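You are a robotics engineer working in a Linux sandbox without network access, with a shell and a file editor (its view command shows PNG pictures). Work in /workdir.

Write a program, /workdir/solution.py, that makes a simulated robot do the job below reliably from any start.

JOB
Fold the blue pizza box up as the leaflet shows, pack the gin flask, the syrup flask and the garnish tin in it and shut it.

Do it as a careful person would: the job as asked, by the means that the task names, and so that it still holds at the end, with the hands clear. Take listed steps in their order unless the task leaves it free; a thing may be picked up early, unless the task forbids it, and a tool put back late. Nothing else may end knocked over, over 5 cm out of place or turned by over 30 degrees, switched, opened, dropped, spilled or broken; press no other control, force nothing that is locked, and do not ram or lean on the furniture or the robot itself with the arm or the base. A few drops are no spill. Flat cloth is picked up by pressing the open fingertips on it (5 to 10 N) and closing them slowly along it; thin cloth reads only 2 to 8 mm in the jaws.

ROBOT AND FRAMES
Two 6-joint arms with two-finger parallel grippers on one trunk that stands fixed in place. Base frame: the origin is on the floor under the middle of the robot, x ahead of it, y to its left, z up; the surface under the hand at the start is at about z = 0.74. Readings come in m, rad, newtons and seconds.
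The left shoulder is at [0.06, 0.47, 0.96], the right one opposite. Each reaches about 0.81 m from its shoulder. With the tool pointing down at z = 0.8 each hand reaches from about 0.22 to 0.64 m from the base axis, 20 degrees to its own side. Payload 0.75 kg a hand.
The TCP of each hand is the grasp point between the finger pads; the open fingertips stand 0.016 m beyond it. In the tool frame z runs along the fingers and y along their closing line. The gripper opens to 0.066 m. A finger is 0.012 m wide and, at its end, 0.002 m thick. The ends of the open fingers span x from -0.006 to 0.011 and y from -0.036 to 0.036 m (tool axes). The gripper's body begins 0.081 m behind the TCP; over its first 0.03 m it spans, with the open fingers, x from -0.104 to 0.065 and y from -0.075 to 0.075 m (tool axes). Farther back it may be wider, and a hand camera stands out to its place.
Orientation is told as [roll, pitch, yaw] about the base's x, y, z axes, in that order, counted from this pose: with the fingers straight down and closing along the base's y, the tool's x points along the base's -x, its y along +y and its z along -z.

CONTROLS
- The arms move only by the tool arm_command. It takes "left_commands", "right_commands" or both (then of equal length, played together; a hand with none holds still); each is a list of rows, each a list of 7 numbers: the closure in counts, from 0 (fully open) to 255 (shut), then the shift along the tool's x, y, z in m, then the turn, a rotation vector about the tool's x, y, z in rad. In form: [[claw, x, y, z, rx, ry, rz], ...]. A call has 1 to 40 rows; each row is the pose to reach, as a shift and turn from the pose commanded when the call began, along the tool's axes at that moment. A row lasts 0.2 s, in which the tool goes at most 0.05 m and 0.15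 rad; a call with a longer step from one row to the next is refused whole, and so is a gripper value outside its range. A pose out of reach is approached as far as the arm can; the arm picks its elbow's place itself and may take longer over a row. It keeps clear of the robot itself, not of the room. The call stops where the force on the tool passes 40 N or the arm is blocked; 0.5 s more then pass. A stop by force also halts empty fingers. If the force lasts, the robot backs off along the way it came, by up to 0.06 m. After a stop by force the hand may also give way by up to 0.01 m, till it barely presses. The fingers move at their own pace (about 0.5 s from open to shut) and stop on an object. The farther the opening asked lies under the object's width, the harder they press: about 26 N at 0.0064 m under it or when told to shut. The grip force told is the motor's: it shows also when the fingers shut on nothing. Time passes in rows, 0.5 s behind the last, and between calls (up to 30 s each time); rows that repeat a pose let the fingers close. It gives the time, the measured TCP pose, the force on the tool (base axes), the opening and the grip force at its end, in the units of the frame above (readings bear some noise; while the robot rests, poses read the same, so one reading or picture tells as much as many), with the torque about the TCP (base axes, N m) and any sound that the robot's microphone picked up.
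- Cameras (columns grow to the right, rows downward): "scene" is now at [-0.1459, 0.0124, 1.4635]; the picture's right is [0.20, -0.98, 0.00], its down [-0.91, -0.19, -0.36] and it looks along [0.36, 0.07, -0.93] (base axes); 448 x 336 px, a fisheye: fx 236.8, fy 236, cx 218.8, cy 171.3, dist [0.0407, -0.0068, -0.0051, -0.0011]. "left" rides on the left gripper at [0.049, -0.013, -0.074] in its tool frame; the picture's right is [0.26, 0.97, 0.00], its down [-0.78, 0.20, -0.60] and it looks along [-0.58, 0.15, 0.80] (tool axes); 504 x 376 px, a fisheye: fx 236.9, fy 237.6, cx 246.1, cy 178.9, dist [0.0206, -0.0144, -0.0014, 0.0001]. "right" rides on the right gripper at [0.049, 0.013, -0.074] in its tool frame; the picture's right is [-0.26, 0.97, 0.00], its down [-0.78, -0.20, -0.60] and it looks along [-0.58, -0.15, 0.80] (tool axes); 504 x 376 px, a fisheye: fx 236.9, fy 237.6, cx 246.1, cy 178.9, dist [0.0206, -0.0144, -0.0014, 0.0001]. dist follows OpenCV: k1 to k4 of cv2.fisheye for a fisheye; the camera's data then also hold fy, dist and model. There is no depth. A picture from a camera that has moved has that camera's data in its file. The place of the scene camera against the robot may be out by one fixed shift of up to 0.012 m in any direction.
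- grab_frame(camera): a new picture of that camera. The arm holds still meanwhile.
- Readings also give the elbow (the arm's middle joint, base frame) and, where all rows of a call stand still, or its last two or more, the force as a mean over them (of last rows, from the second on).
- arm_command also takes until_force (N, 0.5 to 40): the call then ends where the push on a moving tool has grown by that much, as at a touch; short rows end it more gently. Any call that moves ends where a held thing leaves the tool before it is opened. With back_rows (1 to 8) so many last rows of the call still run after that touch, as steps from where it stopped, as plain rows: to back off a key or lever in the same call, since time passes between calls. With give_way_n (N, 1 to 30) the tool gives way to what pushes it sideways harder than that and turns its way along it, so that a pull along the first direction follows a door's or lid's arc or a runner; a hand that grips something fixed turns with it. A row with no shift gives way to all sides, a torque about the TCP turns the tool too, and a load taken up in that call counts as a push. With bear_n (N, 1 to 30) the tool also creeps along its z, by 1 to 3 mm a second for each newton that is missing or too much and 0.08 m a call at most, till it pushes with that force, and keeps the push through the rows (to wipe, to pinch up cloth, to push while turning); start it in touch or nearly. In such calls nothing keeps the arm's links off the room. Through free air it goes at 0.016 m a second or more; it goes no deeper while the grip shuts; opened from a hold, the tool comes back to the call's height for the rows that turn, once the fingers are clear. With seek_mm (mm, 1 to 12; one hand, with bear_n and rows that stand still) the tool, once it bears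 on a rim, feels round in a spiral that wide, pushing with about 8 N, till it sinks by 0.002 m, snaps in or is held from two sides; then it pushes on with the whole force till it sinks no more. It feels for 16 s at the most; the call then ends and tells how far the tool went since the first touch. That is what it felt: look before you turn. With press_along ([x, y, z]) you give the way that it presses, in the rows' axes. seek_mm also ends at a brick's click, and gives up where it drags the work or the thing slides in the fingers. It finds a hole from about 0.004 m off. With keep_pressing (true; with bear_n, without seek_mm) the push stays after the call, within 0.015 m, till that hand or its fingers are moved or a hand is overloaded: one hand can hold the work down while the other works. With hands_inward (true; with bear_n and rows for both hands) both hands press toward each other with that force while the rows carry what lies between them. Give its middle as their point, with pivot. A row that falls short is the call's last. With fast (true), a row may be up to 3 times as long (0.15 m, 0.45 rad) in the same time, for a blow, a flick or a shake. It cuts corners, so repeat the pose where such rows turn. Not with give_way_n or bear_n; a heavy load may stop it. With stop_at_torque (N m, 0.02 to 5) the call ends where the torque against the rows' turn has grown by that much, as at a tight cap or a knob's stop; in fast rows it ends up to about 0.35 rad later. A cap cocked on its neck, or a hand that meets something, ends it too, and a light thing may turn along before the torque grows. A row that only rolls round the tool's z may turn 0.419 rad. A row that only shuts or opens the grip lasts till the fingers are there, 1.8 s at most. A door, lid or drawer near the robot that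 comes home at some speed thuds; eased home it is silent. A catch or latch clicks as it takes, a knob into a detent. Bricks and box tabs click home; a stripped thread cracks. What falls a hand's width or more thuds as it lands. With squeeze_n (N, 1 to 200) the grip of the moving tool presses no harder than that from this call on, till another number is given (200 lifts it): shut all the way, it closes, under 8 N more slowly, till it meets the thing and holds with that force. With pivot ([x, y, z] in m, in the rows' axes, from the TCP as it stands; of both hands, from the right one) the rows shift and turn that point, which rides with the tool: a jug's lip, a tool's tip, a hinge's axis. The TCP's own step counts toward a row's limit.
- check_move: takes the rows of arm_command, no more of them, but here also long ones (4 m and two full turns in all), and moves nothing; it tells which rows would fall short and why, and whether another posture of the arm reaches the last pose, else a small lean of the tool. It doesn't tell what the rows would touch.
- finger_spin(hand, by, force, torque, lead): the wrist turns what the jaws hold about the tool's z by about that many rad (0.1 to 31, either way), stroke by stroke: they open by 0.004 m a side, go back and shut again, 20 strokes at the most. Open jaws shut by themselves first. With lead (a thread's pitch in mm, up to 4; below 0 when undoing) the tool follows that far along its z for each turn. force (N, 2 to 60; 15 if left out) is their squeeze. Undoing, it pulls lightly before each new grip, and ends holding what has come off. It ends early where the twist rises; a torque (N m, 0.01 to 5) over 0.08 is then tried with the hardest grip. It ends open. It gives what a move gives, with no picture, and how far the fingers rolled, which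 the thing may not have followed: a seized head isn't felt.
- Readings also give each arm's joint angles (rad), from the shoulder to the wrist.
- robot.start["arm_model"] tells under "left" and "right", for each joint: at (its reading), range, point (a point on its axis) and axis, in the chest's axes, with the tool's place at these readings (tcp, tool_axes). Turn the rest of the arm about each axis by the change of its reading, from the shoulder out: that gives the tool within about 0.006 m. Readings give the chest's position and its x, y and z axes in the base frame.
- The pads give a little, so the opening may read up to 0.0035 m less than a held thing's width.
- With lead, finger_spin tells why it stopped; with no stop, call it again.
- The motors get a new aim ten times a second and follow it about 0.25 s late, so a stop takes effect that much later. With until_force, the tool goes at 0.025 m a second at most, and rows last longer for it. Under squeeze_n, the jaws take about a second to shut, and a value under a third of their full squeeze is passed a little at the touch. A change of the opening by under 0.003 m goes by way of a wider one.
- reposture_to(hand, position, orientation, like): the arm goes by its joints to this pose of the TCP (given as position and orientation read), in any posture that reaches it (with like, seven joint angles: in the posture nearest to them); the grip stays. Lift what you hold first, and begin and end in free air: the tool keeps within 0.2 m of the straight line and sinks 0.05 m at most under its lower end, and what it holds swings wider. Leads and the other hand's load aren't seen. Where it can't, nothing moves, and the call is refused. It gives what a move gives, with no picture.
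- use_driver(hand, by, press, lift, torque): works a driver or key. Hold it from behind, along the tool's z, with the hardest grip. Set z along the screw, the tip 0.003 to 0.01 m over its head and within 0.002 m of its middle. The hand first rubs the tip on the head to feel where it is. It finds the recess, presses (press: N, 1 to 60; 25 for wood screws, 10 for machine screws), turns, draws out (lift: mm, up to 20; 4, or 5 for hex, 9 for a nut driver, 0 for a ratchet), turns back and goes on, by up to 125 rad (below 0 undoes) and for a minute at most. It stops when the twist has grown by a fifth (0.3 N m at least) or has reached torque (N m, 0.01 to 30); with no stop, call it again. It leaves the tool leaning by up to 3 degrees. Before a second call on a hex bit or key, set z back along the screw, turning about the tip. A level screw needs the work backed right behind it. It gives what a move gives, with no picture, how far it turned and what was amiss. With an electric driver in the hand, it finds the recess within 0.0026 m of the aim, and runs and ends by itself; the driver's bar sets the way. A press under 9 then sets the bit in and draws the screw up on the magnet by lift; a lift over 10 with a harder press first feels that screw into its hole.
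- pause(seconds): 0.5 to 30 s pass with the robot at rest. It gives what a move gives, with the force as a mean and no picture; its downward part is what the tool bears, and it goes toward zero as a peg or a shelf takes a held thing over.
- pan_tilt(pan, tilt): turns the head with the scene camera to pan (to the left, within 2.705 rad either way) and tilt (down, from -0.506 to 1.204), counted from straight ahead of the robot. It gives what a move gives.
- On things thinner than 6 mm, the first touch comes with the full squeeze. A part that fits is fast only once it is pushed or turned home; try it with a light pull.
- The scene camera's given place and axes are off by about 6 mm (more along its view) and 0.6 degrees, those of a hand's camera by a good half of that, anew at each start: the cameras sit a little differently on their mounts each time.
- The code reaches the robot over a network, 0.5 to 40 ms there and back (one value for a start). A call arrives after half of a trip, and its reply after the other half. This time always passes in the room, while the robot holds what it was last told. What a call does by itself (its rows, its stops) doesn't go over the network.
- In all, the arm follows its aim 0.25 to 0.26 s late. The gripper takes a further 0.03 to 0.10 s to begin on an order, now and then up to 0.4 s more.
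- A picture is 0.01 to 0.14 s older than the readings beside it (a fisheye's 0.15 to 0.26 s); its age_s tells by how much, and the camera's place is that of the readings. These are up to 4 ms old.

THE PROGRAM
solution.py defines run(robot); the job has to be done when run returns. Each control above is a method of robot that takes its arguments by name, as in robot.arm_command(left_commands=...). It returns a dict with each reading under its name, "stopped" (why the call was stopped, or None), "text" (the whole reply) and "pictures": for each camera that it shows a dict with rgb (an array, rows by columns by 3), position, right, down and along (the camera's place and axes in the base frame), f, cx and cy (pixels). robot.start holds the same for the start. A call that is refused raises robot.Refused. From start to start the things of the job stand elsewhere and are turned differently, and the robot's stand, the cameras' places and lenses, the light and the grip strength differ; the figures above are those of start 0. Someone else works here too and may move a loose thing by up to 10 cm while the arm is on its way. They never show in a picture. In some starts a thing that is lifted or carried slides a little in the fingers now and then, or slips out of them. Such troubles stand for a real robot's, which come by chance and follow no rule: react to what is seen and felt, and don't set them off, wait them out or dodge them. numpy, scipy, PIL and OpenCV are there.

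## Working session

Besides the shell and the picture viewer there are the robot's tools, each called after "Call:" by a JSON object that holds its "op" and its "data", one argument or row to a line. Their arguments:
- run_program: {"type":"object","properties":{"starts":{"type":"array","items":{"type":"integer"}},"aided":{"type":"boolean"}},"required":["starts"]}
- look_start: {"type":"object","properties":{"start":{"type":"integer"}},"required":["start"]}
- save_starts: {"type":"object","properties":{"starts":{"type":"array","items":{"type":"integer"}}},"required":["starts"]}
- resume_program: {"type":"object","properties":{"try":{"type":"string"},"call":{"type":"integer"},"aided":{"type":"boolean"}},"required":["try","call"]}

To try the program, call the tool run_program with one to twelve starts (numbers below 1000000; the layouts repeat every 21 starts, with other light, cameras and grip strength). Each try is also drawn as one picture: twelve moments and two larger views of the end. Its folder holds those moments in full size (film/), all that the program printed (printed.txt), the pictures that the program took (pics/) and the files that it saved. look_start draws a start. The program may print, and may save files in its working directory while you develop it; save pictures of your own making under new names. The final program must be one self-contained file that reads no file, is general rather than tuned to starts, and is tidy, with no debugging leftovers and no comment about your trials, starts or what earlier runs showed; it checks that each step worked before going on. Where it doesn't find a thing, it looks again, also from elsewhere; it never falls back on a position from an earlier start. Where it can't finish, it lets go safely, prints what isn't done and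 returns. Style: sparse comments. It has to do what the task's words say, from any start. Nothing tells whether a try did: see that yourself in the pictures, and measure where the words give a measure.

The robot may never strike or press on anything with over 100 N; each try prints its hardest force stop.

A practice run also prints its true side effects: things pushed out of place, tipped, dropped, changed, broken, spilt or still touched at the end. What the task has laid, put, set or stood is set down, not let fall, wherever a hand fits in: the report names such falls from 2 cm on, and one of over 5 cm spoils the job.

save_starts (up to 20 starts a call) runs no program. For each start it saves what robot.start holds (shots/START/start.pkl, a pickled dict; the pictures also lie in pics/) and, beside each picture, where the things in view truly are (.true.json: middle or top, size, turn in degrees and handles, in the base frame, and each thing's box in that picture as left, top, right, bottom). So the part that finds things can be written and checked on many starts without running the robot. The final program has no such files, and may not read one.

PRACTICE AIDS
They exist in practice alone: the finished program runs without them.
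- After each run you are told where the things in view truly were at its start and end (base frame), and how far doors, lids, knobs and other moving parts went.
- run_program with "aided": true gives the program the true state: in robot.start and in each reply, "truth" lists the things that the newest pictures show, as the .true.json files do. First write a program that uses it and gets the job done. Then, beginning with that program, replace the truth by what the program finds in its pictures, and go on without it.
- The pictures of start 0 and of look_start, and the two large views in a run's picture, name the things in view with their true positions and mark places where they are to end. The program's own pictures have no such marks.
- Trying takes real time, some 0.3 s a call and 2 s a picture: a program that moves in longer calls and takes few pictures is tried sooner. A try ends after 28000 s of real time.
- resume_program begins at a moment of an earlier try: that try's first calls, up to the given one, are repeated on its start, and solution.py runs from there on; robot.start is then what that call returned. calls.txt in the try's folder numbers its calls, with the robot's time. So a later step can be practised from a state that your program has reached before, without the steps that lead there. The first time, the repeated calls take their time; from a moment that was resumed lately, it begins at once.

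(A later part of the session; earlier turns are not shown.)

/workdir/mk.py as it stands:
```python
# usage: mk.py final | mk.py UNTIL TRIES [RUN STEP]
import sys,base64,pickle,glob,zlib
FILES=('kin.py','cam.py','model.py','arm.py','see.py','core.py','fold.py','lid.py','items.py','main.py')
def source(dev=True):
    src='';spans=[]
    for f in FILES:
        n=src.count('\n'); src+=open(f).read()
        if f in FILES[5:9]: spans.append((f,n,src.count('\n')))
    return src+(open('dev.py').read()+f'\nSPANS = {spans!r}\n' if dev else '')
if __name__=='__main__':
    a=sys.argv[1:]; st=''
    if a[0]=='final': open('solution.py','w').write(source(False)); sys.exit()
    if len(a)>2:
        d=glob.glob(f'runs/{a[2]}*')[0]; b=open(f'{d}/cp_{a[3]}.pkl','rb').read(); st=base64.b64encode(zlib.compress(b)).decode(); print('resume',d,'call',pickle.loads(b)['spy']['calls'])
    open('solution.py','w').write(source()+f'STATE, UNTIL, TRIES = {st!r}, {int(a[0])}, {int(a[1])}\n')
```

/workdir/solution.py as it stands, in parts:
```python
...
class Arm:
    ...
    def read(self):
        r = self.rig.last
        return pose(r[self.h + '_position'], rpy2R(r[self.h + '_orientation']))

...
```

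```bash
cd /workdir && cat dev.py sm.py o.sh; python3 mk.py 99 4; python3 -c "import ast;ast.parse(open('solution.py').read())"
```

```text
# ---------------- development harness
import pickle, base64, builtins, sys, traceback, time, zlib
np.set_printoptions(suppress=True, linewidth=220, precision=1)
NAMES = {'left side': ('side', 1), 'right side': ('side', -1), 'front wall': 'front', 'wall top': 'top', 'inner wall': 'inner', 'back wall': 'back', 'lid': 'lid', 'lid flap': 'flap',
         'left lid wing': ('wing', 1), 'right lid wing': ('wing', -1), 'left front ear': ('ear', 1, 1), 'left back ear': ('ear', 1, -1), 'right front ear': ('ear', -1, 1), 'right back ear': ('ear', -1, -1)}
def short(k): return k if isinstance(k, str) else k[0][0] + ''.join('+' if s > 0 else '-' for s in k[1:])
def say(*a):
    with open('out.txt', 'a') as f: builtins.print(*a, file=f)
def where():
    f, out = sys._getframe(1), []
    while f:
        n = f.f_lineno
        for name, lo, hi in SPANS:
            if lo < n <= hi and f.f_code.co_filename == where.__code__.co_filename and f.f_code.co_name not in ('send', 'pause', 'frame', '<lambda>', 'both', '<genexpr>'): out.append('%s:%d' % (f.f_code.co_name, n - lo))
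        f = f.f_back
    return '<'.join(out[:2])
class Spy:
    def __init__(s, robot):
        s.robot, s.start, s.Refused = robot, robot.start, robot.Refused
        s.st = dict(calls=0, true={}, told={}, B=None, tb=None, things={}, start=None); s.log = []; s.g = None
    def note(s, r, kind, kw):
        st = s.st
        for t in r.get('truth', []):
            n = t['name'].replace('blue pizza box ', ''); st['things'][n] = t
            if 'now' in t and n in NAMES: st['true'][NAMES[n]] = t['now']
            if n == 'blue pizza box': st['B'] = planar(*t['centre'][:2], D(t['yaw'] - 180)); st['tb'] = (round(t['centre'][0] * 1000), round(t['centre'][1] * 1000), round(t['yaw'] % 360 - 180), t['tilt'])
        now = {k: round(v, 1 if abs(v) < 4 else None) for k, v in st['true'].items()}
        ch = ['%s=%s' % (short(k), v) for k, v in now.items() if abs(v - st['told'].get(k, 0)) > (0.9 if abs(v) < 4 else 1.5)]
        st['told'].update({k: v for k, v in now.items() if '%s=%s' % (short(k), v) in ch})
        pos = {'box': st['tb'], **{n[:3]: (*[round(c * 1000) for c in t['centre'][:2]], round(t['yaw']), t['tilt'], round(t['centre'][2] * 1000 - 740)) for n, t in st['things'].items() if n in ITEMS}}
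        for n, v in pos.items():
            if v and (n not in st['told'] or np.abs(np.subtract(v, st['told'][n])).max() > 2): ch.append('%s=%s' % (n, ','.join(map(str, v)))); st['told'][n] = v
        x = ''
        for h in SIDE:
            if h + '_commands' in kw and st['B'] is not None and s.g:
                T = pose(r[h + '_position'], rpy2R(r[h + '_orientation']))
                x += ' %s%s o%.0f f%.1f' % (h[0], np.round(apply(np.linalg.inv(st['B']) @ T, getattr(s.g, h).spot) * 1000).astype(int).tolist(), r[h + '_opening'] * 1000, r[h + '_grasp_force'])
                F = np.array(r[h + '_contact_force']); x += ' F%s' % np.round(F).astype(int).tolist() if np.linalg.norm(F) > 27 else ''
        extra = [l[:160] for l in r.get('text', '').split('\n') if l and not l.startswith(('t:', 'left_', 'right_', 'left joints', 'right joints', 'chest', 'head', 'stops so far'))] if kind in ('arm_command', 'pause') else []
        if kind == 'arm_command' or ch or extra: say('#%d %s%s' % (st['calls'], where(), x.replace(', ', ' ')), *ch, *['!' + e for e in extra])
    def __getattr__(s, kind):
        def call(**kw):
            r = getattr(s.robot, kind)(**kw); s.st['calls'] += 1; s.note(r, kind, kw)
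            return {k: v for k, v in r.items() if k != 'truth'}
        return call
    def picture(s, cam, **kw):
        d = dict(vars(cam)); d['rgb'] = cv2.imencode('.png', cam.rgb)[1]; d['view'] = zlib.compress(np.uint8(cam.view).tobytes())
        s.log.append(dict(call=s.st['calls'], cam=d, where=where(), true=dict(s.st['true']), trueB=s.st['B'], things=dict(s.st['things']), **kw))
def spy_on(spy):
    match, items = Job.match, find_items
    def m(g, cam, places, slack, error, about, share, **kw):
        args = dict(places=places, slack=slack, error=error, about=about, kw=kw, angles=dict(g.angles), doubt=dict(g.doubt), options=list(g.options)); before = dict(g.angles)
        b = match(g, cam, places, slack, error, about, share, **kw); st = spy.st
        spy.picture(cam, args=args, fit=b and (b.B, b.angles))
        x = 'NO MATCH'
        if b:
            x = '%d/%d odd%.0f' % (b.found, b.shown, b.odd)
            if st['B'] is not None:
                X = apply(np.linalg.inv(b.B), about); e = lambda B: np.round((apply(B, X) - apply(st['B'], X)) * 1000).astype(int).tolist()
                x += ' local%s world%s %.0f' % (e(b.B), np.round((b.place - st['B'])[:2, 3] * 1000).astype(int).tolist(), (heading(b.place) - heading(st['B']) + 180) % 360 - 180)
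            x += ' ' + ' '.join('%s:%.0f(%s)' % (short(k), g.angles[k], '%.0f' % st['true'][k] if k in st['true'] else '?') for k in g.doubt if k in args['options'][0] or abs(g.angles[k] - st['true'].get(k, g.angles[k])) > 5) + (' UNSURE' if g.options[0] else '')
        say('   see #%d %s %s' % (st['calls'], where(), x.replace(', ', ' ')))
        return b
    def err(n, T):
        t = spy.st['things'].get(n)
        return '%s%s' % (n[:3], [round(v) for v in ((*(T[:2, 3] - t['centre'][:2]) * 1000, ((heading(T) - t['yaw'] + 180) % 360 - 180) * ('tin' not in n)) if t else (*T[:2, 3] * 1000, heading(T)))])
    def fi(cam, allowed):
        out = items(cam, allowed); spy.picture(cam, items=out)
        say('   items #%d' % spy.st['calls'], where(), *[err(n, T).replace(', ', ' ') for n, T in out.items()]); return out
    def f1(fit1):
        def f(cam, T):
            out = fit1(cam, T); found = spy.log[-1]['items']; name = min(found, key=lambda n: apart(found[n], out)[0])
            spy.log[-1]['item'] = (name, out); say('   item', err(name, out).replace(', ', ' '), 'z%.0f' % (out[2, 3] * 1000 - 740)); return out
        return f
    Job.match = m; globals().update(find_items=fi, fit_tin=f1(fit_tin), fit_flask=f1(fit_flask))
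    Failed.__init__ = lambda e, *a: (Exception.__init__(e, *a), say('   FAILED', where(), *a) if 'out of view' not in a[0] else 0)[0]
def run(robot):
    spy = Spy(robot); spy_on(spy); g = Job(spy); spy.g = g; first = 0
    if STATE:
        st = pickle.loads(zlib.decompress(base64.b64decode(STATE))); first = st.pop('step'); spy.st = st.pop('spy')
        for h in SIDE: vars(getattr(g, h)).update(st.pop(h))
        vars(g).update(st)
    else: spy.note(robot.start, 'start', {})
    try:
        for k, (what, done, step) in list(enumerate(STEPS))[first:]:
            st = {n: v for n, v in vars(g).items() if n not in ('robot', 'last', 'left', 'right')}
            st.update({h: {n: v for n, v in vars(getattr(g, h)).items() if n != 'rig'} for h in SIDE}, step=k, spy=spy.st)
            pickle.dump(st, open('cp_%d.pkl' % k, 'wb')); say('-- %d %s: call %d t %.0f' % (k, what, spy.st['calls'], g.last['t']))
            if k == UNTIL: break
            def counted(g, n=[0]):
                n[0] += 1
                if n[0] > TRIES: raise KeyboardInterrupt
                step(g)
            trouble = attempt(g, done, counted)
            if trouble: say('GAVE UP', what, trouble); break
        else: say('-- DONE t %.0f' % g.last['t'])
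    except KeyboardInterrupt: say('GAVE UP', what, 'tries')
    except Exception: say('CRASH', traceback.format_exc())
    finally:
        spy.grab_frame(camera='scene'); say('END', ' '.join('%s=%.0f' % (short(k), v) for k, v in spy.st['true'].items()))
        pickle.dump(spy.log, open('log.pkl', 'wb'))
# usage: sm.py RUN : anomalies and the state after each step
import sys,glob,re
for d in sorted(glob.glob(f'runs/{sys.argv[1]}*')):
    print('==',d[5:]); st={}; out=[]; step=''; last=None
    KEY={1:['box'],2:['s+'],3:['s-'],4:['s-','s+'],5:['e++','e-+','e+-','e--'],6:['front'],7:['front','top','inner'],8:[],9:['back','lid'],10:['w+'],11:['w-'],12:['flap','back'],13:['flap','back','lid'],14:['gar'],15:['gin'],16:['syr'],17:['back','lid','w+','w-'],18:['box','lid','flap']}
    for l in open(d+'/out.txt'):
        l=l.rstrip()
        if l.startswith('#'):
            st.update(re.findall(r' ([a-z+-]+)=(\S+)',l)); last=l.split()[0]
            if 'click' in l: out.append('click%d'%l.count('click'))
            for x in l.split(' !')[1:]:
                if 'held thing' not in x and 'click' not in x: out.append('\n   %s %s !%s\n'%(last,l.split()[1],x[:110]))
        elif l.startswith('-- ') or l.startswith('END'):
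            if step!='' and step in KEY: out.append('%d:%s'%(step,'/'.join(st.get(k,'?') for k in KEY[step])))
            m=re.match(r'-- (\d+)',l); step=int(m[1]) if m else ''
            if not m: out.append('\n  '+l)
        elif 'FAILED' in l or 'GAVE' in l or 'CRASH' in l or 'Error' in l or 'NO MATCH' in l: out.append('\n   %s %s\n'%(last,l.strip()[:150]))
    print('  '+' '.join(out).replace('\n \n','\n'))
# usage: o.sh [run-glob] [from-step] : compact log
for d in $(ls -d runs/${1:-*} | tail -${3:-1}); do echo $d; sed -n "/^-- ${2:-}/,\$p" $d/out.txt | sed 's/<[a-z_]*:[0-9]*//; s/ f0\.[0-2]//g; s/ o66//g; s/look:[0-9]* //; s/; the commanded pose is now the measured one//' | grep -Ev '^#[0-9]+ (park|press):[0-9]+ [lr]\[[^]]*\]( o[0-9]+)?$' | cut -c1-170; done
```

Call:
{"op": "run_program", "data": {
  "starts": [10,35,29,20],
  "aided": true
}}

```text
start 10: the program ran to its end; ended at 1108 s after 591 calls; force stops 2, the hardest at 40 N; side effects: none; picture: runs/080_start10/film.png
truly, at the start (base frame, m): blue pizza box middle [0.33, -0.143, 0.741], turned 175.0 degrees; gin flask middle [0.379, 0.106, 0.751], turned 73.0 degrees; blue pizza box inside top [0.329, -0.145, 0.743], turned 175.0 degrees; syrup flask middle [0.369, 0.23, 0.751], turned 65.0 degrees; garnish tin middle [0.486, 0.151, 0.752], turned -104.0 degrees; blue pizza box inner wall middle [0.347, 0.036, 0.741], turned to 0.0 degrees (shut 90.0, open 0.0); blue pizza box wall top middle [0.344, 0.007, 0.741], turned to -0.0 degrees (shut 90.0, open 0.0); blue pizza box front wall middle [0.341, -0.021, 0.741], turned to -0.0 degrees (shut 90.0, open 0.0); blue pizza box left side middle [0.446, -0.154, 0.741], turned to 0.0 degrees (shut 90.0, open 0.0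); blue pizza box right side middle [0.213, -0.132, 0.741], turned to 0.0 degrees (shut 90.0, open 0.0); blue pizza box back wall middle [0.318, -0.265, 0.741], turned to -0.0 degrees (shut 90.0, open 0.0); blue pizza box right front ear middle [0.225, -0.01, 0.741], turned to -0.0 degrees (shut 90.0, open 0.0); blue pizza box left front ear middle [0.458, -0.032, 0.741], turned to -0.0 degrees (shut 90.0, open 0.0); blue pizza box left back ear middle [0.434, -0.275, 0.741], turned to 0.0 degrees (shut 90.0, open 0.0); blue pizza box right back ear middle [0.202, -0.253, 0.741], turned to 0.0 degrees (shut 90.0, open 0.0); blue pizza box lid middle [0.307, -0.381, 0.741], turned to 0.0 degrees (shut 90.0, open 0.0)
truly, at the end (base frame, m): blue pizza box middle [0.356, -0.036, 0.741], turned -177.0 degrees; blue pizza box inside top [0.356, -0.038, 0.743], turned -177.0 degrees; blue pizza box wall top middle [0.351, 0.057, 0.793], turned to 86.4 degrees (shut 90.0, open 0.0); blue pizza box front wall middle [0.351, 0.06, 0.767], turned to 89.4 degrees (shut 90.0, open 0.0); blue pizza box inner wall middle [0.351, 0.053, 0.768], turned to 92.7 degrees (shut 90.0, open 0.0); blue pizza box back wall middle [0.361, -0.133, 0.767], turned to 90.5 degrees (shut 90.0, open 0.0)
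truly, parts that move: blue pizza box inner wall turns from 90 (shut) to 0 (open) degrees: 0 at the start, 0 to 101.2 on the way, 92.7 at the end; blue pizza box wall top turns from 90 (shut) to 0 (open) degrees: -0 at the start, -0.1 to 98.3 on the way, 86.4 at the end; blue pizza box front wall turns from 90 (shut) to 0 (open) degrees: -0 at the start, -4.7 to 90.5 on the way, 89.4 at the end; blue pizza box left side turns from 90 (shut) to 0 (open) degrees: 0 at the start, 0 to 159.5 on the way, 89.8 at the end; blue pizza box right side turns from 90 (shut) to 0 (open) degrees: 0 at the start, 0 to 153.3 on the way, 89.7 at the end; blue pizza box back wall turns from 90 (shut) to 0 (open) degrees: -0 at the start, -2.8 to 90.6 on the way, 90.5 at the end; blue pizza box right front ear turns from 90 (shut) to 0 (open) degrees: -0 at the start, -53.2 to 144.5 on the way, 89.6 at the end; blue pizza box left front ear turns from 90 (shut) to 0 (open) degrees: -0 at the start, -73.3 to 140.3 on the way, 89.6 at the end

start 35: the program ran to its end; ended at 1202 s after 622 calls; force stops 0; side effects: none; picture: runs/080_start35/film.png
truly, at the start (base frame, m): blue pizza box middle [0.26, -0.151, 0.741], turned -179.0 degrees; gin flask middle [0.426, 0.145, 0.751], turned 151.0 degrees; blue pizza box inside top [0.26, -0.153, 0.743], turned -179.0 degrees; syrup flask middle [0.318, 0.132, 0.751], turned -113.0 degrees; garnish tin middle [0.373, 0.241, 0.752], turned 81.0 degrees; blue pizza box left side middle [0.377, -0.149, 0.741], turned to 0.0 degrees (shut 90.0, open 0.0); blue pizza box left front ear middle [0.375, -0.027, 0.741], turned to -0.0 degrees (shut 90.0, open 0.0); blue pizza box front wall middle [0.258, -0.029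, 0.741], turned to -0.0 degrees (shut 90.0, open 0.0); blue pizza box wall top middle [0.257, 0.0, 0.741], turned to -0.0 degrees (shut 90.0, open 0.0); blue pizza box left back ear middle [0.379, -0.271, 0.741], turned to 0.0 degrees (shut 90.0, open 0.0); blue pizza box back wall middle [0.262, -0.274, 0.741], turned to -0.0 degrees (shut 90.0, open 0.0); blue pizza box inner wall middle [0.257, 0.028, 0.741], turned to 0.0 degrees (shut 90.0, open 0.0); blue pizza box right side middle [0.143, -0.153, 0.741], turned to -0.0 degrees (shut 90.0, open 0.0); blue pizza box right back ear middle [0.145, -0.275, 0.741], turned to 0.0 degrees (shut 90.0, open 0.0); leaflet middle [0.653, -0.206, 0.873], turned -100.0 degrees; blue pizza box left lid wing middle [0.371, -0.392, 0.741], turned to 0.0 degrees (shut 90.0, open 0.0)
truly, at the end (base frame, m): blue pizza box middle [0.358, -0.034, 0.741], turned -178.0 degrees; blue pizza box inside top [0.358, -0.035, 0.743], turned -178.0 degrees; blue pizza box wall top middle [0.354, 0.06, 0.793], turned to 81.3 degrees (shut 90.0, open 0.0); siphon spout middle [0.442, 0.43, 0.778], turned -90.0 degrees; riser tube middle [0.44, 0.53, 0.831], turned -90.0 degrees; blue pizza box front wall middle [0.353, 0.063, 0.767], turned to 89.5 degrees (shut 90.0, open 0.0); blue pizza box inner wall middle [0.354, 0.056, 0.768], turned to 97.8 degrees (shut 90.0, open 0.0); soda charger middle [0.44, 0.48, 0.778], turned -90.0 degrees; drying block middle [0.44, 0.48, 0.76], turned -90.0 degrees; blue pizza box back wall middle [0.362, -0.13, 0.767], turned to 90.5 degrees (shut 90.0, open 0.0)
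truly, parts that move: blue pizza box left side turns from 90 (shut) to 0 (open) degrees: 0 at the start, 0 to 156.6 on the way, 89.9 at the end; blue pizza box left front ear turns from 90 (shut) to 0 (open) degrees: -0 at the start, -63.8 to 143.7 on the way, 89.6 at the end; blue pizza box front wall turns from 90 (shut) to 0 (open) degrees: -0 at the start, -4.7 to 90.5 on the way, 89.5 at the end; blue pizza box wall top turns from 90 (shut) to 0 (open) degrees: -0 at the start, -0.3 to 98.3 on the way, 81.3 at the end; blue pizza box left back ear turns from 90 (shut) to 0 (open) degrees: 0 at the start, -63.8 to 155.3 on the way, 92.2 at the end; blue pizza box back wall turns from 90 (shut) to 0 (open) degrees: -0 at the start, -2.6 to 90.6 on the way, 90.5 at the end; blue pizza box inner wall turns from 90 (shut) to 0 (open) degrees: 0 at the start, 0 to 109.6 on the way, 97.8 at the end; blue pizza box right side turns from 90 (shut) to 0 (open) degrees: -0 at the start, -0 to 159 on the way, 90.4 at the end

start 29: the program ran to its end; ended at 1073 s after 572 calls; force stops 0; side effects: none; picture: runs/080_start29/film.png
truly, at the start (base frame, m): blue pizza box middle [0.457, -0.305, 0.741], turned 170.0 degrees; gin flask middle [0.511, -0.028, 0.751], turned 49.0 degrees; blue pizza box inside top [0.457, -0.307, 0.743], turned 170.0 degrees; syrup flask middle [0.479, 0.099, 0.751], turned 2.0 degrees; garnish tin middle [0.308, -0.048, 0.752], turned -178.0 degrees; blue pizza box right side middle [0.342, -0.285, 0.741], turned to 0.0 degrees (shut 90.0, open 0.0); blue pizza box right front ear middle [0.364, -0.164, 0.741], turned to -0.0 degrees (shut 90.0, open 0.0); blue pizza box front wall middle [0.479, -0.185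, 0.741], turned to -0.0 degrees (shut 90.0, open 0.0); blue pizza box inner wall middle [0.489, -0.129, 0.741], turned to 0.0 degrees (shut 90.0, open 0.0); blue pizza box wall top middle [0.484, -0.157, 0.741], turned to -0.0 degrees (shut 90.0, open 0.0); blue pizza box right back ear middle [0.32, -0.404, 0.741], turned to 0.0 degrees (shut 90.0, open 0.0); blue pizza box back wall middle [0.435, -0.426, 0.741], turned to -0.0 degrees (shut 90.0, open 0.0); siphon spout middle [0.542, 0.33, 0.778], turned -90.0 degrees; blue pizza box left side middle [0.573, -0.326, 0.741], turned to 0.0 degrees (shut 90.0, open 0.0); blue pizza box left front ear middle [0.594, -0.206, 0.741], turned to -0.0 degrees (shut 90.0, open 0.0); blue pizza box left back ear middle [0.551, -0.446, 0.741], turned to 0.0 degrees (shut 90.0, open 0.0)
truly, at the end (base frame, m): blue pizza box middle [0.368, -0.038, 0.741], turned -179.0 degrees; blue pizza box inside top [0.368, -0.04, 0.743], turned -179.0 degrees; blue pizza box wall top middle [0.366, 0.056, 0.793], turned to 80.2 degrees (shut 90.0, open 0.0); blue pizza box front wall middle [0.366, 0.059, 0.767], turned to 89.5 degrees (shut 90.0, open 0.0); blue pizza box inner wall middle [0.366, 0.052, 0.769], turned to 98.9 degrees (shut 90.0, open 0.0); siphon spout middle [0.542, 0.33, 0.778], turned -90.0 degrees; blue pizza box back wall middle [0.371, -0.134, 0.767], turned to 90.5 degrees (shut 90.0, open 0.0)
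truly, parts that move: blue pizza box right side turns from 90 (shut) to 0 (open) degrees: 0 at the start, 0 to 153.3 on the way, 89.5 at the end; blue pizza box right front ear turns from 90 (shut) to 0 (open) degrees: -0 at the start, -53.5 to 143.9 on the way, 89.6 at the end; blue pizza box front wall turns from 90 (shut) to 0 (open) degrees: -0 at the start, -4.8 to 90.5 on the way, 89.5 at the end; blue pizza box inner wall turns from 90 (shut) to 0 (open) degrees: 0 at the start, -0.3 to 110.6 on the way, 98.9 at the end; blue pizza box wall top turns from 90 (shut) to 0 (open) degrees: -0 at the start, -0.2 to 98.3 on the way, 80.2 at the end; blue pizza box right back ear turns from 90 (shut) to 0 (open) degrees: 0 at the start, -53.5 to 155.8 on the way, 92.7 at the end; blue pizza box back wall turns from 90 (shut) to 0 (open) degrees: -0 at the start, -2.6 to 90.6 on the way, 90.5 at the end; blue pizza box left side turns from 90 (shut) to 0 (open) degrees: 0 at the start, 0 to 160 on the way, 89.8 at the end

start 20: the program ran to its end; ended at 1138 s after 618 calls; force stops 0; side effects: none; picture: runs/080_start20/film.png
truly, at the start (base frame, m): blue pizza box middle [0.388, -0.287, 0.741], turned -159.0 degrees; gin flask middle [0.371, -0.018, 0.751], turned 178.0 degrees; blue pizza box inside top [0.389, -0.288, 0.743], turned -159.0 degrees; syrup flask middle [0.513, -0.073, 0.751], turned -35.0 degrees; garnish tin middle [0.614, -0.066, 0.752], turned -57.0 degrees; blue pizza box back wall middle [0.432, -0.401, 0.741], turned to -0.0 degrees (shut 90.0, open 0.0); blue pizza box right back ear middle [0.323, -0.442, 0.741], turned to 0.0 degrees (shut 90.0, open 0.0); blue pizza box right side middle [0.279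, -0.329, 0.741], turned to 0.0 degrees (shut 90.0, open 0.0); blue pizza box inner wall middle [0.324, -0.119, 0.741], turned to 0.0 degrees (shut 90.0, open 0.0); blue pizza box lid middle [0.474, -0.51, 0.741], turned to 0.0 degrees (shut 90.0, open 0.0); blue pizza box left back ear middle [0.541, -0.359, 0.741], turned to 0.0 degrees (shut 90.0, open 0.0); blue pizza box right lid wing middle [0.375, -0.552, 0.741], turned to 0.0 degrees (shut 90.0, open 0.0); blue pizza box wall top middle [0.334, -0.146, 0.741], turned to -0.0 degrees (shut 90.0, open 0.0); blue pizza box left side middle [0.498, -0.245, 0.741], turned to 0.0 degrees (shut 90.0, open 0.0); blue pizza box left front ear middle [0.454, -0.131, 0.741], turned to -0.0 degrees (shut 90.0, open 0.0); blue pizza box front wall middle [0.345, -0.173, 0.741], turned to -0.0 degrees (shut 90.0, open 0.0)
truly, at the end (base frame, m): blue pizza box middle [0.356, -0.032, 0.741], turned 180.0 degrees; gin flask middle [0.509, 0.03, 0.751], turned 19.0 degrees; blue pizza box inside top [0.356, -0.034, 0.743], turned 180.0 degrees; syrup flask middle [0.57, 0.099, 0.751], turned -92.0 degrees; garnish tin middle [0.358, -0.082, 0.755], turned -68.0 degrees; blue pizza box right back ear middle [0.293, -0.125, 0.767], turned to 91.5 degrees (shut 90.0, open 0.0); blue pizza box right side middle [0.265, -0.032, 0.767], turned to 90.1 degrees (shut 90.0, open 0.0); blue pizza box left back ear middle [0.419, -0.124, 0.767], turned to 92.6 degrees (shut 90.0, open 0.0); blue pizza box back wall middle [0.356, -0.149, 0.757], turned to 37.7 degrees (shut 90.0, open 0.0); blue pizza box left side middle [0.448, -0.032, 0.767], turned to 90.6 degrees (shut 90.0, open 0.0); blue pizza box wall top middle [0.356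, 0.061, 0.793], turned to 82.2 degrees (shut 90.0, open 0.0); blue pizza box inner wall middle [0.356, 0.057, 0.768], turned to 96.9 degrees (shut 90.0, open 0.0); blue pizza box front wall middle [0.356, 0.064, 0.767], turned to 89.5 degrees (shut 90.0, open 0.0); blue pizza box lid middle [0.356, -0.243, 0.828], turned to -0.9 degrees (shut 90.0, open 0.0); blue pizza box right lid wing middle [0.258, -0.235, 0.843], turned to 56.1 degrees (shut 90.0, open 0.0); blue pizza box left lid wing middle [0.454, -0.236, 0.843], turned to 57.4 degrees (shut 90.0, open 0.0)
truly, parts that move: blue pizza box back wall turns from 90 (shut) to 0 (open) degrees: -0 at the start, -2.7 to 90.6 on the way, 37.7 at the end; blue pizza box right back ear turns from 90 (shut) to 0 (open) degrees: 0 at the start, -76.7 to 153.9 on the way, 91.5 at the end; blue pizza box right side turns from 90 (shut) to 0 (open) degrees: 0 at the start, 0 to 160.6 on the way, 90.1 at the end; blue pizza box inner wall turns from 90 (shut) to 0 (open) degrees: 0 at the start, 0 to 108.8 on the way, 96.9 at the end; blue pizza box lid turns from 90 (shut) to 0 (open) degrees: 0 at the start, -6.1 to 11.7 on the way, -0.9 at the end; blue pizza box left back ear turns from 90 (shut) to 0 (open) degrees: 0 at the start, -74.2 to 155.7 on the way, 92.6 at the end; blue pizza box right lid wing turns from 90 (shut) to 0 (open) degrees: 0 at the start, 0 to 98.9 on the way, 56.1 at the end; blue pizza box wall top turns from 90 (shut) to 0 (open) degrees: -0 at the start, -0.2 to 98.5 on the way, 82.2 at the end
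```

```bash
cd /workdir && python3 sm.py 080; cat items.py
```

```text
== 080_start10
  1:350,-142,-5,0 2:95 3:18 4:91/89 5:83/86/90/91 6:16 
   #280 squeeze:294<roll_front:323 !stopped in row 5 (left hand): the force on the tool passed its limit at 40 N (the readings are from after the 
   #281 squeeze:294<roll_front:323 !stopped in row 3 (left hand): the force on the tool passed its limit at 40 N (the readings are from after the 
   #281 FAILED squeeze:294<roll_front:323 stopped in row 3 (left hand): the force on the tool passed its limit at 40 N (the readings are from after the stop);
 click2 7:90/81/98 8: 9:36/-0.6 10:57 11:56 12:73/33 13:95/36/-0.9 14:364,-76,-138,0,15 15:393,-4,-180,0,14 16:330,-2,-179,1,14 17:90/54/88/88 18:356,-36,3,0/92/95 
  -- DONE t 1108 
  END inner=93 top=86 front=89 s+=90 s-=90 back=90 e-+=90 e++=90 e+-=92 e--=92 lid=92 w-=88 flap=95 w+=88
== 080_start20
  
   #125 FAILED set_down:90<carry:74 the gin flask slipped from the fingers
 1:362,-137,-3,0 2:95 3:18 4:95/93 5:85/86/90/89 6:16 click2 7:89/80/100 8: 9:38/-0.5 10:58 11:57 12:66/38 13:94/38/-0.5 
   #591 FAILED spot:39<carry:59 the garnish tin is not where it was
 14:358,-82,-68,2,16 
   #615 GAVE UP pack the gin flask tries
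 15:511,29,18,0,11 
  END back=38 e--=92 s-=90 inner=97 lid=-1 e+-=93 w-=56 top=82 s+=91 e++=90 front=90 e-+=90 w+=57 flap=94
== 080_start29
  1:367,-143,-5,0 2:95 3:18 4:92/87 5:85/86/88/92 6:15 7:90/70/109 click2 8: 9:36/-0.6 10:55 11:56 12:76/31 13:92/34/-2.1 14:361,-90,-177,1,15 15:397,-24,-180,1,14 16:331,-23,180,0,14 17:91/52/88/88 18:367,-39,1,0/92/92 
  -- DONE t 1073 
  END s-=90 e-+=90 front=90 inner=99 top=80 e--=93 back=90 s+=90 e++=90 e+-=92 w-=88 lid=92 flap=92 w+=88
== 080_start35
  1:348,-140,-8,0 
   #104 see #106 look:89<fold_side:202 NO MATCH
   #104 see #106 look:89<fold_side:202 NO MATCH
 2:93 3:19 4:94/92 5:86/86/90/91 6:16 7:90/76/103 click2 8: 9:90/-0.5 10:56 11:55 12:70/36 
   #449 see #451 look:89<flatten_flap:117 NO MATCH
 13:95/37/-1.8 14:346,-75,-141,1,16 15:379,-2,-178,1,14 16:314,-6,-179,0,14 17:89/51/90/89 18:357,-35,2,0/92/95 
  -- DONE t 1202 
  END s+=90 e++=90 front=90 top=81 e+-=92 back=90 inner=98 s-=90 e--=93 w+=88 lid=92 flap=95 w-=88 e-+=90


WIDTH = {'garnish tin': 0.048, 'gin flask': 0.04, 'syrup flask': 0.04}


def grasps(name):
    """Ways to take the item, in its own frame, each with what it costs."""
    tin = 'tin' in name
    turns = [(t, 0) for t in range(0, 360, 15)] if tin else itertools.product((0, 180), (0, -12, 12, -24, 24))
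    for (turn, skew), pitch, roll in itertools.product(turns, range(-40, 51, 10), (0, -12, 12)):
        low = 8 + 3 * abs(sin(pitch)) + 30 * abs(sin(roll))
        G = hand([0, 0 if tin else -11, 17], aim(turn + skew, roll, pitch)) @ up((17 - low) / cos(pitch) / 1000)
        yield (pitch / 20) ** 2 + (roll / 5) ** 2 + (skew / 6) ** 2, G, not skew and not roll


def plan_carry(g, name, goals, arms, exact):
    """The cheapest hand, grasp and goal; goals are costs with poses."""
    H, best = cv2.dilate(g.heights(name), np.ones((3, 3))), (math.inf, None)

    def cost(a, T, opening):
        total = effort(a.h, T)
        if total < math.inf and effort(a.h, T @ up(-0.08)) < math.inf and min(clearance(H, T @ up(-d), opening) for d in (0, 0.02, 0.04, 0.08)) > 0:
            return total
        return math.inf

    picks = [(c + cost(a, g.items[name] @ G, OPEN), a, G) for c, G, square in grasps(name) for a in arms if square or not exact]
    for c, a, G in sorted(picks, key=lambda p: p[0])[:80]:
        for more, goal in goals:
            if c + more < best[0]:
                best = min(best, (c + more + cost(a, goal @ G, WIDTH[name] + 0.006), (a, G, goal)), key=lambda b: b[0])
    return best[1]


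def spot(g, a, name, in_box=False):
    """Finds the item again from the hand above it; tells whether it lay as was thought."""
    cam, was = a.camera(), g.items[name]
    found = find_items(cam, g.table & near(was[:3, 3], 0.14))
    if name not in found:
        raise Failed('the %s is not where it was' % name)
    g.items[name] = fit_tin(cam, pose(found[name][:3, 3], was[:3, :3])) if 'tin' in name else fit_flask(cam, found[name])
    box = in_box and g.match(cam, [g.B], 0.005, HAND_ERROR, a.read()[:3, 3], 0.65)
    if box:
        T = box.place @ np.linalg.inv(box.B) @ g.items[name]
        g.items[name] = planar(*T[:2, 3], D(heading(T)))
    d, turn = apart(was, g.items[name])
    return d < 0.02 and turn < D(15)


def carry(g, name, goals, arms, into_box=False):
    """Takes the item to the best goal that a hand can serve; tells whether there was one."""
    for _ in range(3):
        way = plan_carry(g, name, goals, arms, into_box)
        if way is None:
            return False
        a, G, goal = way
        g.park(*{g.left, g.right} - {a})
        a.finger(0)
        a.go(g.items[name] @ G @ up(-0.08), OPEN)
        if spot(g, a, name):
            break
    T, B = g.items[name] @ G, g.B
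    a.settle(T @ up(-0.035))
    a.move(T, step=0.006)
    a.pinch(WIDTH[name] - 0.007, WIDTH[name] + 0.012)
    was = g.items.pop(name)
    try:
        a.rise(0.04)
        a.go(goal @ G @ up(-0.075 if into_box else -0.04), clear=0.07 if into_box else 0.04)
        if into_box and holds(a, name):
            goal = g.look(a, loaded=True) @ np.linalg.inv(B) @ goal
    except Failed:
        set_down(a, was @ G, name)
        raise
    set_down(a, goal @ G, name)
    g.items[name] = pose([*goal[:2, 3], TABLE], goal[:3, :3])
    spot(g, a, name, into_box)
    return True


def holds(a, name):
    return a.squeeze() > 10 and a.opening() > WIDTH[name] - 0.012


def set_down(a, T, name):
    if holds(a, name) and apart(a.want, T)[0] > 0.1:
        a.go(T @ up(-0.06), clear=0.07)
    if holds(a, name):
        a.settle(T @ up(-0.035), 0.0025)
    if not holds(a, name):
        raise Failed('the %s slipped from the fingers' % name)
    a.move(T, step=0.005, push=(0, 0, -4))
    a.jaws(WIDTH[name] + 0.006, 3)
    a.move(T @ up(-0.045), T @ up(-0.085), opening=[None, OPEN], step=0.012)


def workspace(g):
    """Where the box and the finger that lifts its front will pass."""
    if g.angles['front'] > 80:
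        return paint([P for B in (g.B, station(LID_PLACE)) for P in box_shapes(B, g.angles)], 0.012)
    folded = {FAR: 90, NEAR: 90}
    shapes = box_shapes(station(FRONT_PLACE), folded) + [footprint([(-35, 0), (5, 0), (5, 232), (-35, 232)], station(FRONT_PLACE))]
    if g.angles[NEAR] < 80:
        shapes += box_shapes(station(NEAR_PLACE), {FAR: 90})
    for k in np.linspace(0, 1, 9) if g.angles[FAR] < 80 else [0]:
        shapes += box_shapes(blend(g.B, station(FLAT), k), g.angles)
    return paint(shapes, 0.01)


def free_places(g, name, taken):
    """Poses on the table, clear of what is taken and of the other items, that the left hand reaches."""
    others = paint([footprint(ITEMS[k], T) for k, T in g.items.items() if k != name], 0.025)
    blocked = np.float32(taken | others | (cv2.erode(np.uint8(g.table), np.ones((7, 7))) == 0))
    reach = np.linalg.norm(GRID - shoulder('left')[:2], axis=2)
    cost = np.linalg.norm(GRID - g.items[name][:2, 3], axis=2) * 8 + (np.maximum(reach - 0.5, 0) / 0.06) ** 2
    out, here = [], planar(0.4, 0, 0)
    for turn in range(0, 360, 30):
        x, y = cells(here[:3, 3])
        shape = paint([footprint(ITEMS[name], planar(0.4, 0, D(turn)))])[y - 18:y + 19, x - 18:x + 19]
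        left = np.where((cv2.filter2D(blocked, -1, np.float32(shape)) < 0.5) & (GRID[..., 0] > 0.27) & (reach < 0.64), cost, math.inf)
        for _ in range(4):
            at = np.unravel_index(left.argmin(), left.shape)
            if left[at] < math.inf:
                out.append((left[at], planar(*GRID[at], D(turn))))
                left[near(GRID[at], 0.04)] = math.inf
    return sorted(out, key=lambda goal: goal[0])


def in_the_way(g):
    taken = workspace(g)
    return [name for name, T in sorted(g.items.items(), reverse=True)
            if (paint([footprint(ITEMS[name], T)]) & taken).sum() > 12 or np.linalg.norm((T[:3, 3] - shoulder('left'))[:2]) > 0.665]


def make_room(g):
    """Sets aside what lies in the box's way or beyond the left hand's reach."""
    for name in in_the_way(g):
        arms, box = (g.left, g.right), paint(box_shapes(g.B, g.angles), 0.015)
        for taken in workspace(g), box, workspace(g):
            if name in in_the_way(g):
                carry(g, name, free_places(g, name, taken), arms)
    g.park()


def berths(g, name):
    if 'tin' in name:
        return [(0, g.B @ pose([0, -0.053, CARD], Rz(D(turn)))) for turn in range(0, 360, 15)]
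    others = [apply(np.linalg.inv(g.B), T[:3, 3])[0] for k, T in g.items.items() if 'flask' in k and k != name and inside(g, k)]
    return [(cost + (x < 0), g.B @ pose([x, y, CARD], Rz(D(turn))))
            for x in (0.032, -0.032) if all(x * other < 0 for other in others) for cost, y, turn in ((0, 0.015, 180), (1.5, 0.021, 0))]


def inside(g, name):
    if name not in g.items:
        return False
    x, y, _ = footprint(ITEMS[name], np.linalg.inv(g.B) @ g.items[name]).T
    return np.abs(x).max() < 0.08 and -0.088 < y.min() and y.max() < 0.074


def pack(g, name):
    release(g)
    g.park(g.right)
    if name not in g.items:
        g.survey()
    if name not in g.items:
        raise Failed('the %s is not to be seen' % name)
    if carry(g, name, berths(g, name), [g.left], True) or inside(g, name):
        g.laid.add(name)
    else:
        carry(g, name, free_places(g, name, paint(box_shapes(g.B, g.angles), 0.035)), (g.left, g.right))
```

View /workdir/runs/080_start20/film.png

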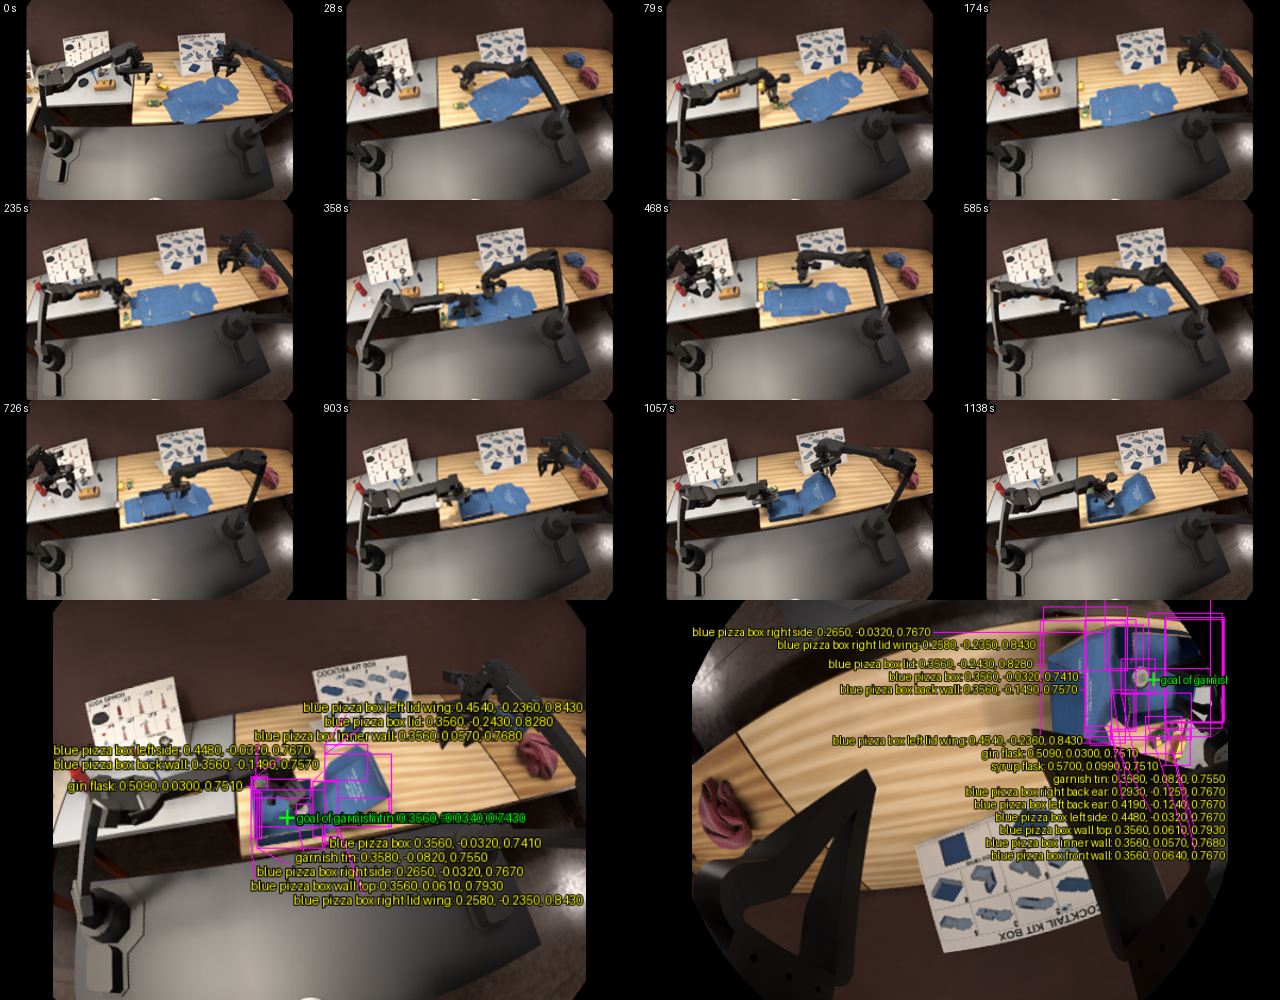

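```bash
cd /workdir && sh o.sh 080_start20 14 | head -70; sh o.sh 080_start20 0 | sed -n '1,/^-- 2/p' | grep -E 'item|FAIL|gin|syr|gar|--' | cut -c1-150
```

```text
runs/080_start20
-- 14 pack the garnish tin: call 587 t 1094
#588 release:22 l[3 96 23] o30
#589 release:23 l[2 94 84] o30
#591 carry:58 l[87 49 85]
   items #593 spot:37 gin[2 -3 1]
   FAILED spot:39 the garnish tin is not where it was
#594 let_go:126 l[89 48 89]
#595 let_go:127 l[88 66 134]
   see #597 watch:101 238/242 odd2 local[2 -2 0] world[2 -2] -0 
   items #598 survey:110 syr[1 -3 2] gin[2 -3 1] gar[-1 -1 0]
#599 carry:58 l[26 168 85]
   items #601 spot:37 gin[-7 0 1] syr[-35 -3 172] gar[-1 2 0]
   item gar[1 2 0] z-4
#602 carry:62 l[40 160 40]
#603 carry:62 l[41 161 37]
#604 carry:62 l[38 162 36]
#605 carry:62 l[41 159 40]
#606 carry:63 l[48 152 7]
#607 carry:64 l[50 150 6] o46 f32.5
#608 carry:67 l[49 151 48] o46 f32.8 gar=402,121,-50,0,53
#609 carry:68 l[-10 -34 83] o46 f33.4 gar=343,-64,-65,1,88
   see #611 79/84 odd4 local[4 2 -2] world[4 0] -1 
#612 set_down:88 l[0 -43 44] o46 f33.2 gar=352,-73,-68,2,49
#613 set_down:91 l[5 -52 11] o46 f33.2 gar=358,-82,-68,2,16
#614 set_down:92 l[5 -52 10] o54
#615 set_down:93 l[-8 -27 88]
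   items #617 spot:37 gar[0 4 0]
   item gar[2 2 0] z-1
   see #617 spot:41 117/136 odd6 local[3 1 -3] world[4 0] -2 
-- 15 pack the gin flask: call 617 t 1137
GAVE UP pack the gin flask tries
END back=38 e--=92 s-=90 inner=97 lid=-1 e+-=93 w-=56 top=82 s+=91 e++=90 front=90 e-+=90 w+=57 flap=94
-- 0 find the blank: call 0 t 0
   items #14 survey:110 syr[4 1 -5] gin[2 -3 2] gar[2 -3 0]
-- 1 lay the blank ready: call 14 t 16
   items #17 spot:37 syr[-2 -8 5]
   item syr[0 -7 -1] z0
#23 carry:67 r[182 143 45] o39 f32.8 syr=510,-74,-35,1,43
#24 carry:68 r[45 330 46] o39 f33.1 syr=310,56,-28,1,43
#27 set_down:88 r[43 327 40] o39 f32.4 syr=309,52,-28,1,38
#28 set_down:88 r[45 330 41] o39 f32.3 syr=310,55,-28,1,38
#29 set_down:91 r[53 337 14] o39 f32.5 syr=314,65,-28,1,11
   items #33 spot:37 syr[1 -18 -2] gin[2 -18 2]
   item syr[2 -15 -1] z0
   items #37 spot:37 syr[4 3 -2] gin[5 0 2]
   item syr[4 4 -2] z0
#40 carry:64 l[59 352 8] o42 f32.4 syr=316,64,-31,1,11
#41 carry:67 l[58 353 47] o42 f32.3 syr=314,64,-31,0,50
#42 carry:68 l[297 301 44] o42 f32.5 syr=559,99,-91,2,50
#43 set_down:88 l[298 300 39] o42 f32.2 syr=561,99,-91,2,45
#44 set_down:88 l[301 299 40] o42 f32.5 syr=564,99,-91,2,46
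#45 set_down:88 l[300 303 41] o42 f32.0 syr=562,102,-91,2,47
#47 set_down:91 l[307 296 6] o42 f32.3 syr=571,98,-91,1,12
   items #51 spot:37 syr[4 3 2]
   item syr[3 0 1] z0
   items #54 spot:37 gin[-1 3 -8]
   item gin[0 8 -3] z0
#61 carry:67 l[84 274 47] o39 f32.9 gin=367,-16,177,1,47
#62 carry:68 l[64 336 49] o39 f33.0 gin=332,37,-148,0,49
#63 set_down:88 l[63 336 44] o39 f32.7 gin=331,36,-148,1,44
#64 set_down:88 l[68 332 45] o39 f33.5 gin=339,34,-147,1,45
#65 set_down:88 l[66 335 44] o39 f32.6 gin=335,37,-147,1,43
#66 set_down:91 l[67 328 11] o39 f33.0 gin=338,31,-147,1,11
   items #70 spot:37 gin[1 3 -3]
   item gin[0 2 -3] z0
   items #74 spot:37 syr[-5 -39 -8] gar[-13 -9 0]
   item gar[3 -1 0] z-12
#81 carry:67 r[296 126 31] o46 f33.4 F[22 14 -9] gar=610,-64,-56,1,45
#82 carry:68 r[134 336 36] o46 f32.9 gar=373,82,-53,3,48
#83 set_down:88 r[137 339 37] o46 f32.6 gar=375,86,-53,3,49
#84 set_down:88 r[141 336 36] o46 f32.9 gar=379,84,-53,3,48
#85 set_down:91 r[159 342 2] o46 f32.5 gar=395,96,-54,3,14
#86 set_down:92 r[159 342 2] o55 gar=394,97,-53,0,12
   items #89 spot:37 gar[9 -16 0]
   item gar[20 -15 0] z-11
#108 drag:65 l[8 201 5] r[11 -218 4] f0.5 box=367,-161,0,0 gin=341,71,-114,0,11
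#110 drag:68 l[7 197 33] box=366,-158,0,0 gin=341,74,-112,0,11
   items #116 spot:37 gin[5 4 -8] gar[6 2 0]
   item gin[3 4 -3] z0
   items #119 spot:37 gin[2 4 -8] gar[0 2 0]
   item gin[1 3 -3] z0
#123 carry:67 l[-34 239 50] o0 f25.7 gin=340,77,-111,0,11 !stopped in row 4 (left hand): the held thing left the tool
   FAILED set_down:90 the gin flask slipped from the fingers
   items #131 survey:110 gin[3 -2 1] syr[1 -3 2] gar[0 -4 0]
   items #134 spot:37 gin[6 4 1] gar[3 2 0]
   item gin[2 4 -2] z0
#141 carry:67 l[-32 244 50] o39 f32.9 gin=340,80,-110,0,50
#142 carry:68 l[-78 234 50] o39 f33.0 gin=295,73,-88,0,50
#143 set_down:88 l[-79 235 45] o39 f33.0 gin=293,74,-88,1,46
#144 set_down:88 l[-78 235 43] o39 f33.5 gin=294,74,-87,1,43
#145 set_down:91 l[-80 237 11] o39 f32.9 gin=292,77,-87,0,11
   items #149 spot:37 gin[3 4 -3] gar[3 -1 0]
   item gin[2 4 -2] z0
   items #152 spot:37 gar[3 2 0]
   item gar[3 4 0] z-3
#158 carry:67 l[32 257 48] o46 f33.1 gar=395,99,-53,0,53
#159 carry:68 l[29 246 51] o46 f32.9 gar=391,88,-52,1,56
#160 set_down:88 l[28 246 45] o46 f33.7 gar=391,88,-52,0,50
#161 set_down:88 l[27 247 42] o46 f32.5 gar=390,89,-53,0,47
#162 set_down:91 l[27 248 7] o46 f33.2 gar=390,90,-53,0,12
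   items #166 spot:37 gar[1 3 0]
   item gar[3 4 0] z-4
#185 drag:65 l[6 182 4] f0.4 r[31 -244 4] f0.5 box=362,-140,-3,0 gin=293,89,-81,0,11 gar=397,107,-53,0,12
#187 drag:68 l[5 176 35] box=362,-137,-3,0 gin=293,92,-81,0,11 gar=397,111,-54,0,12
-- 2 fold up the far side: call 190 t 281
```

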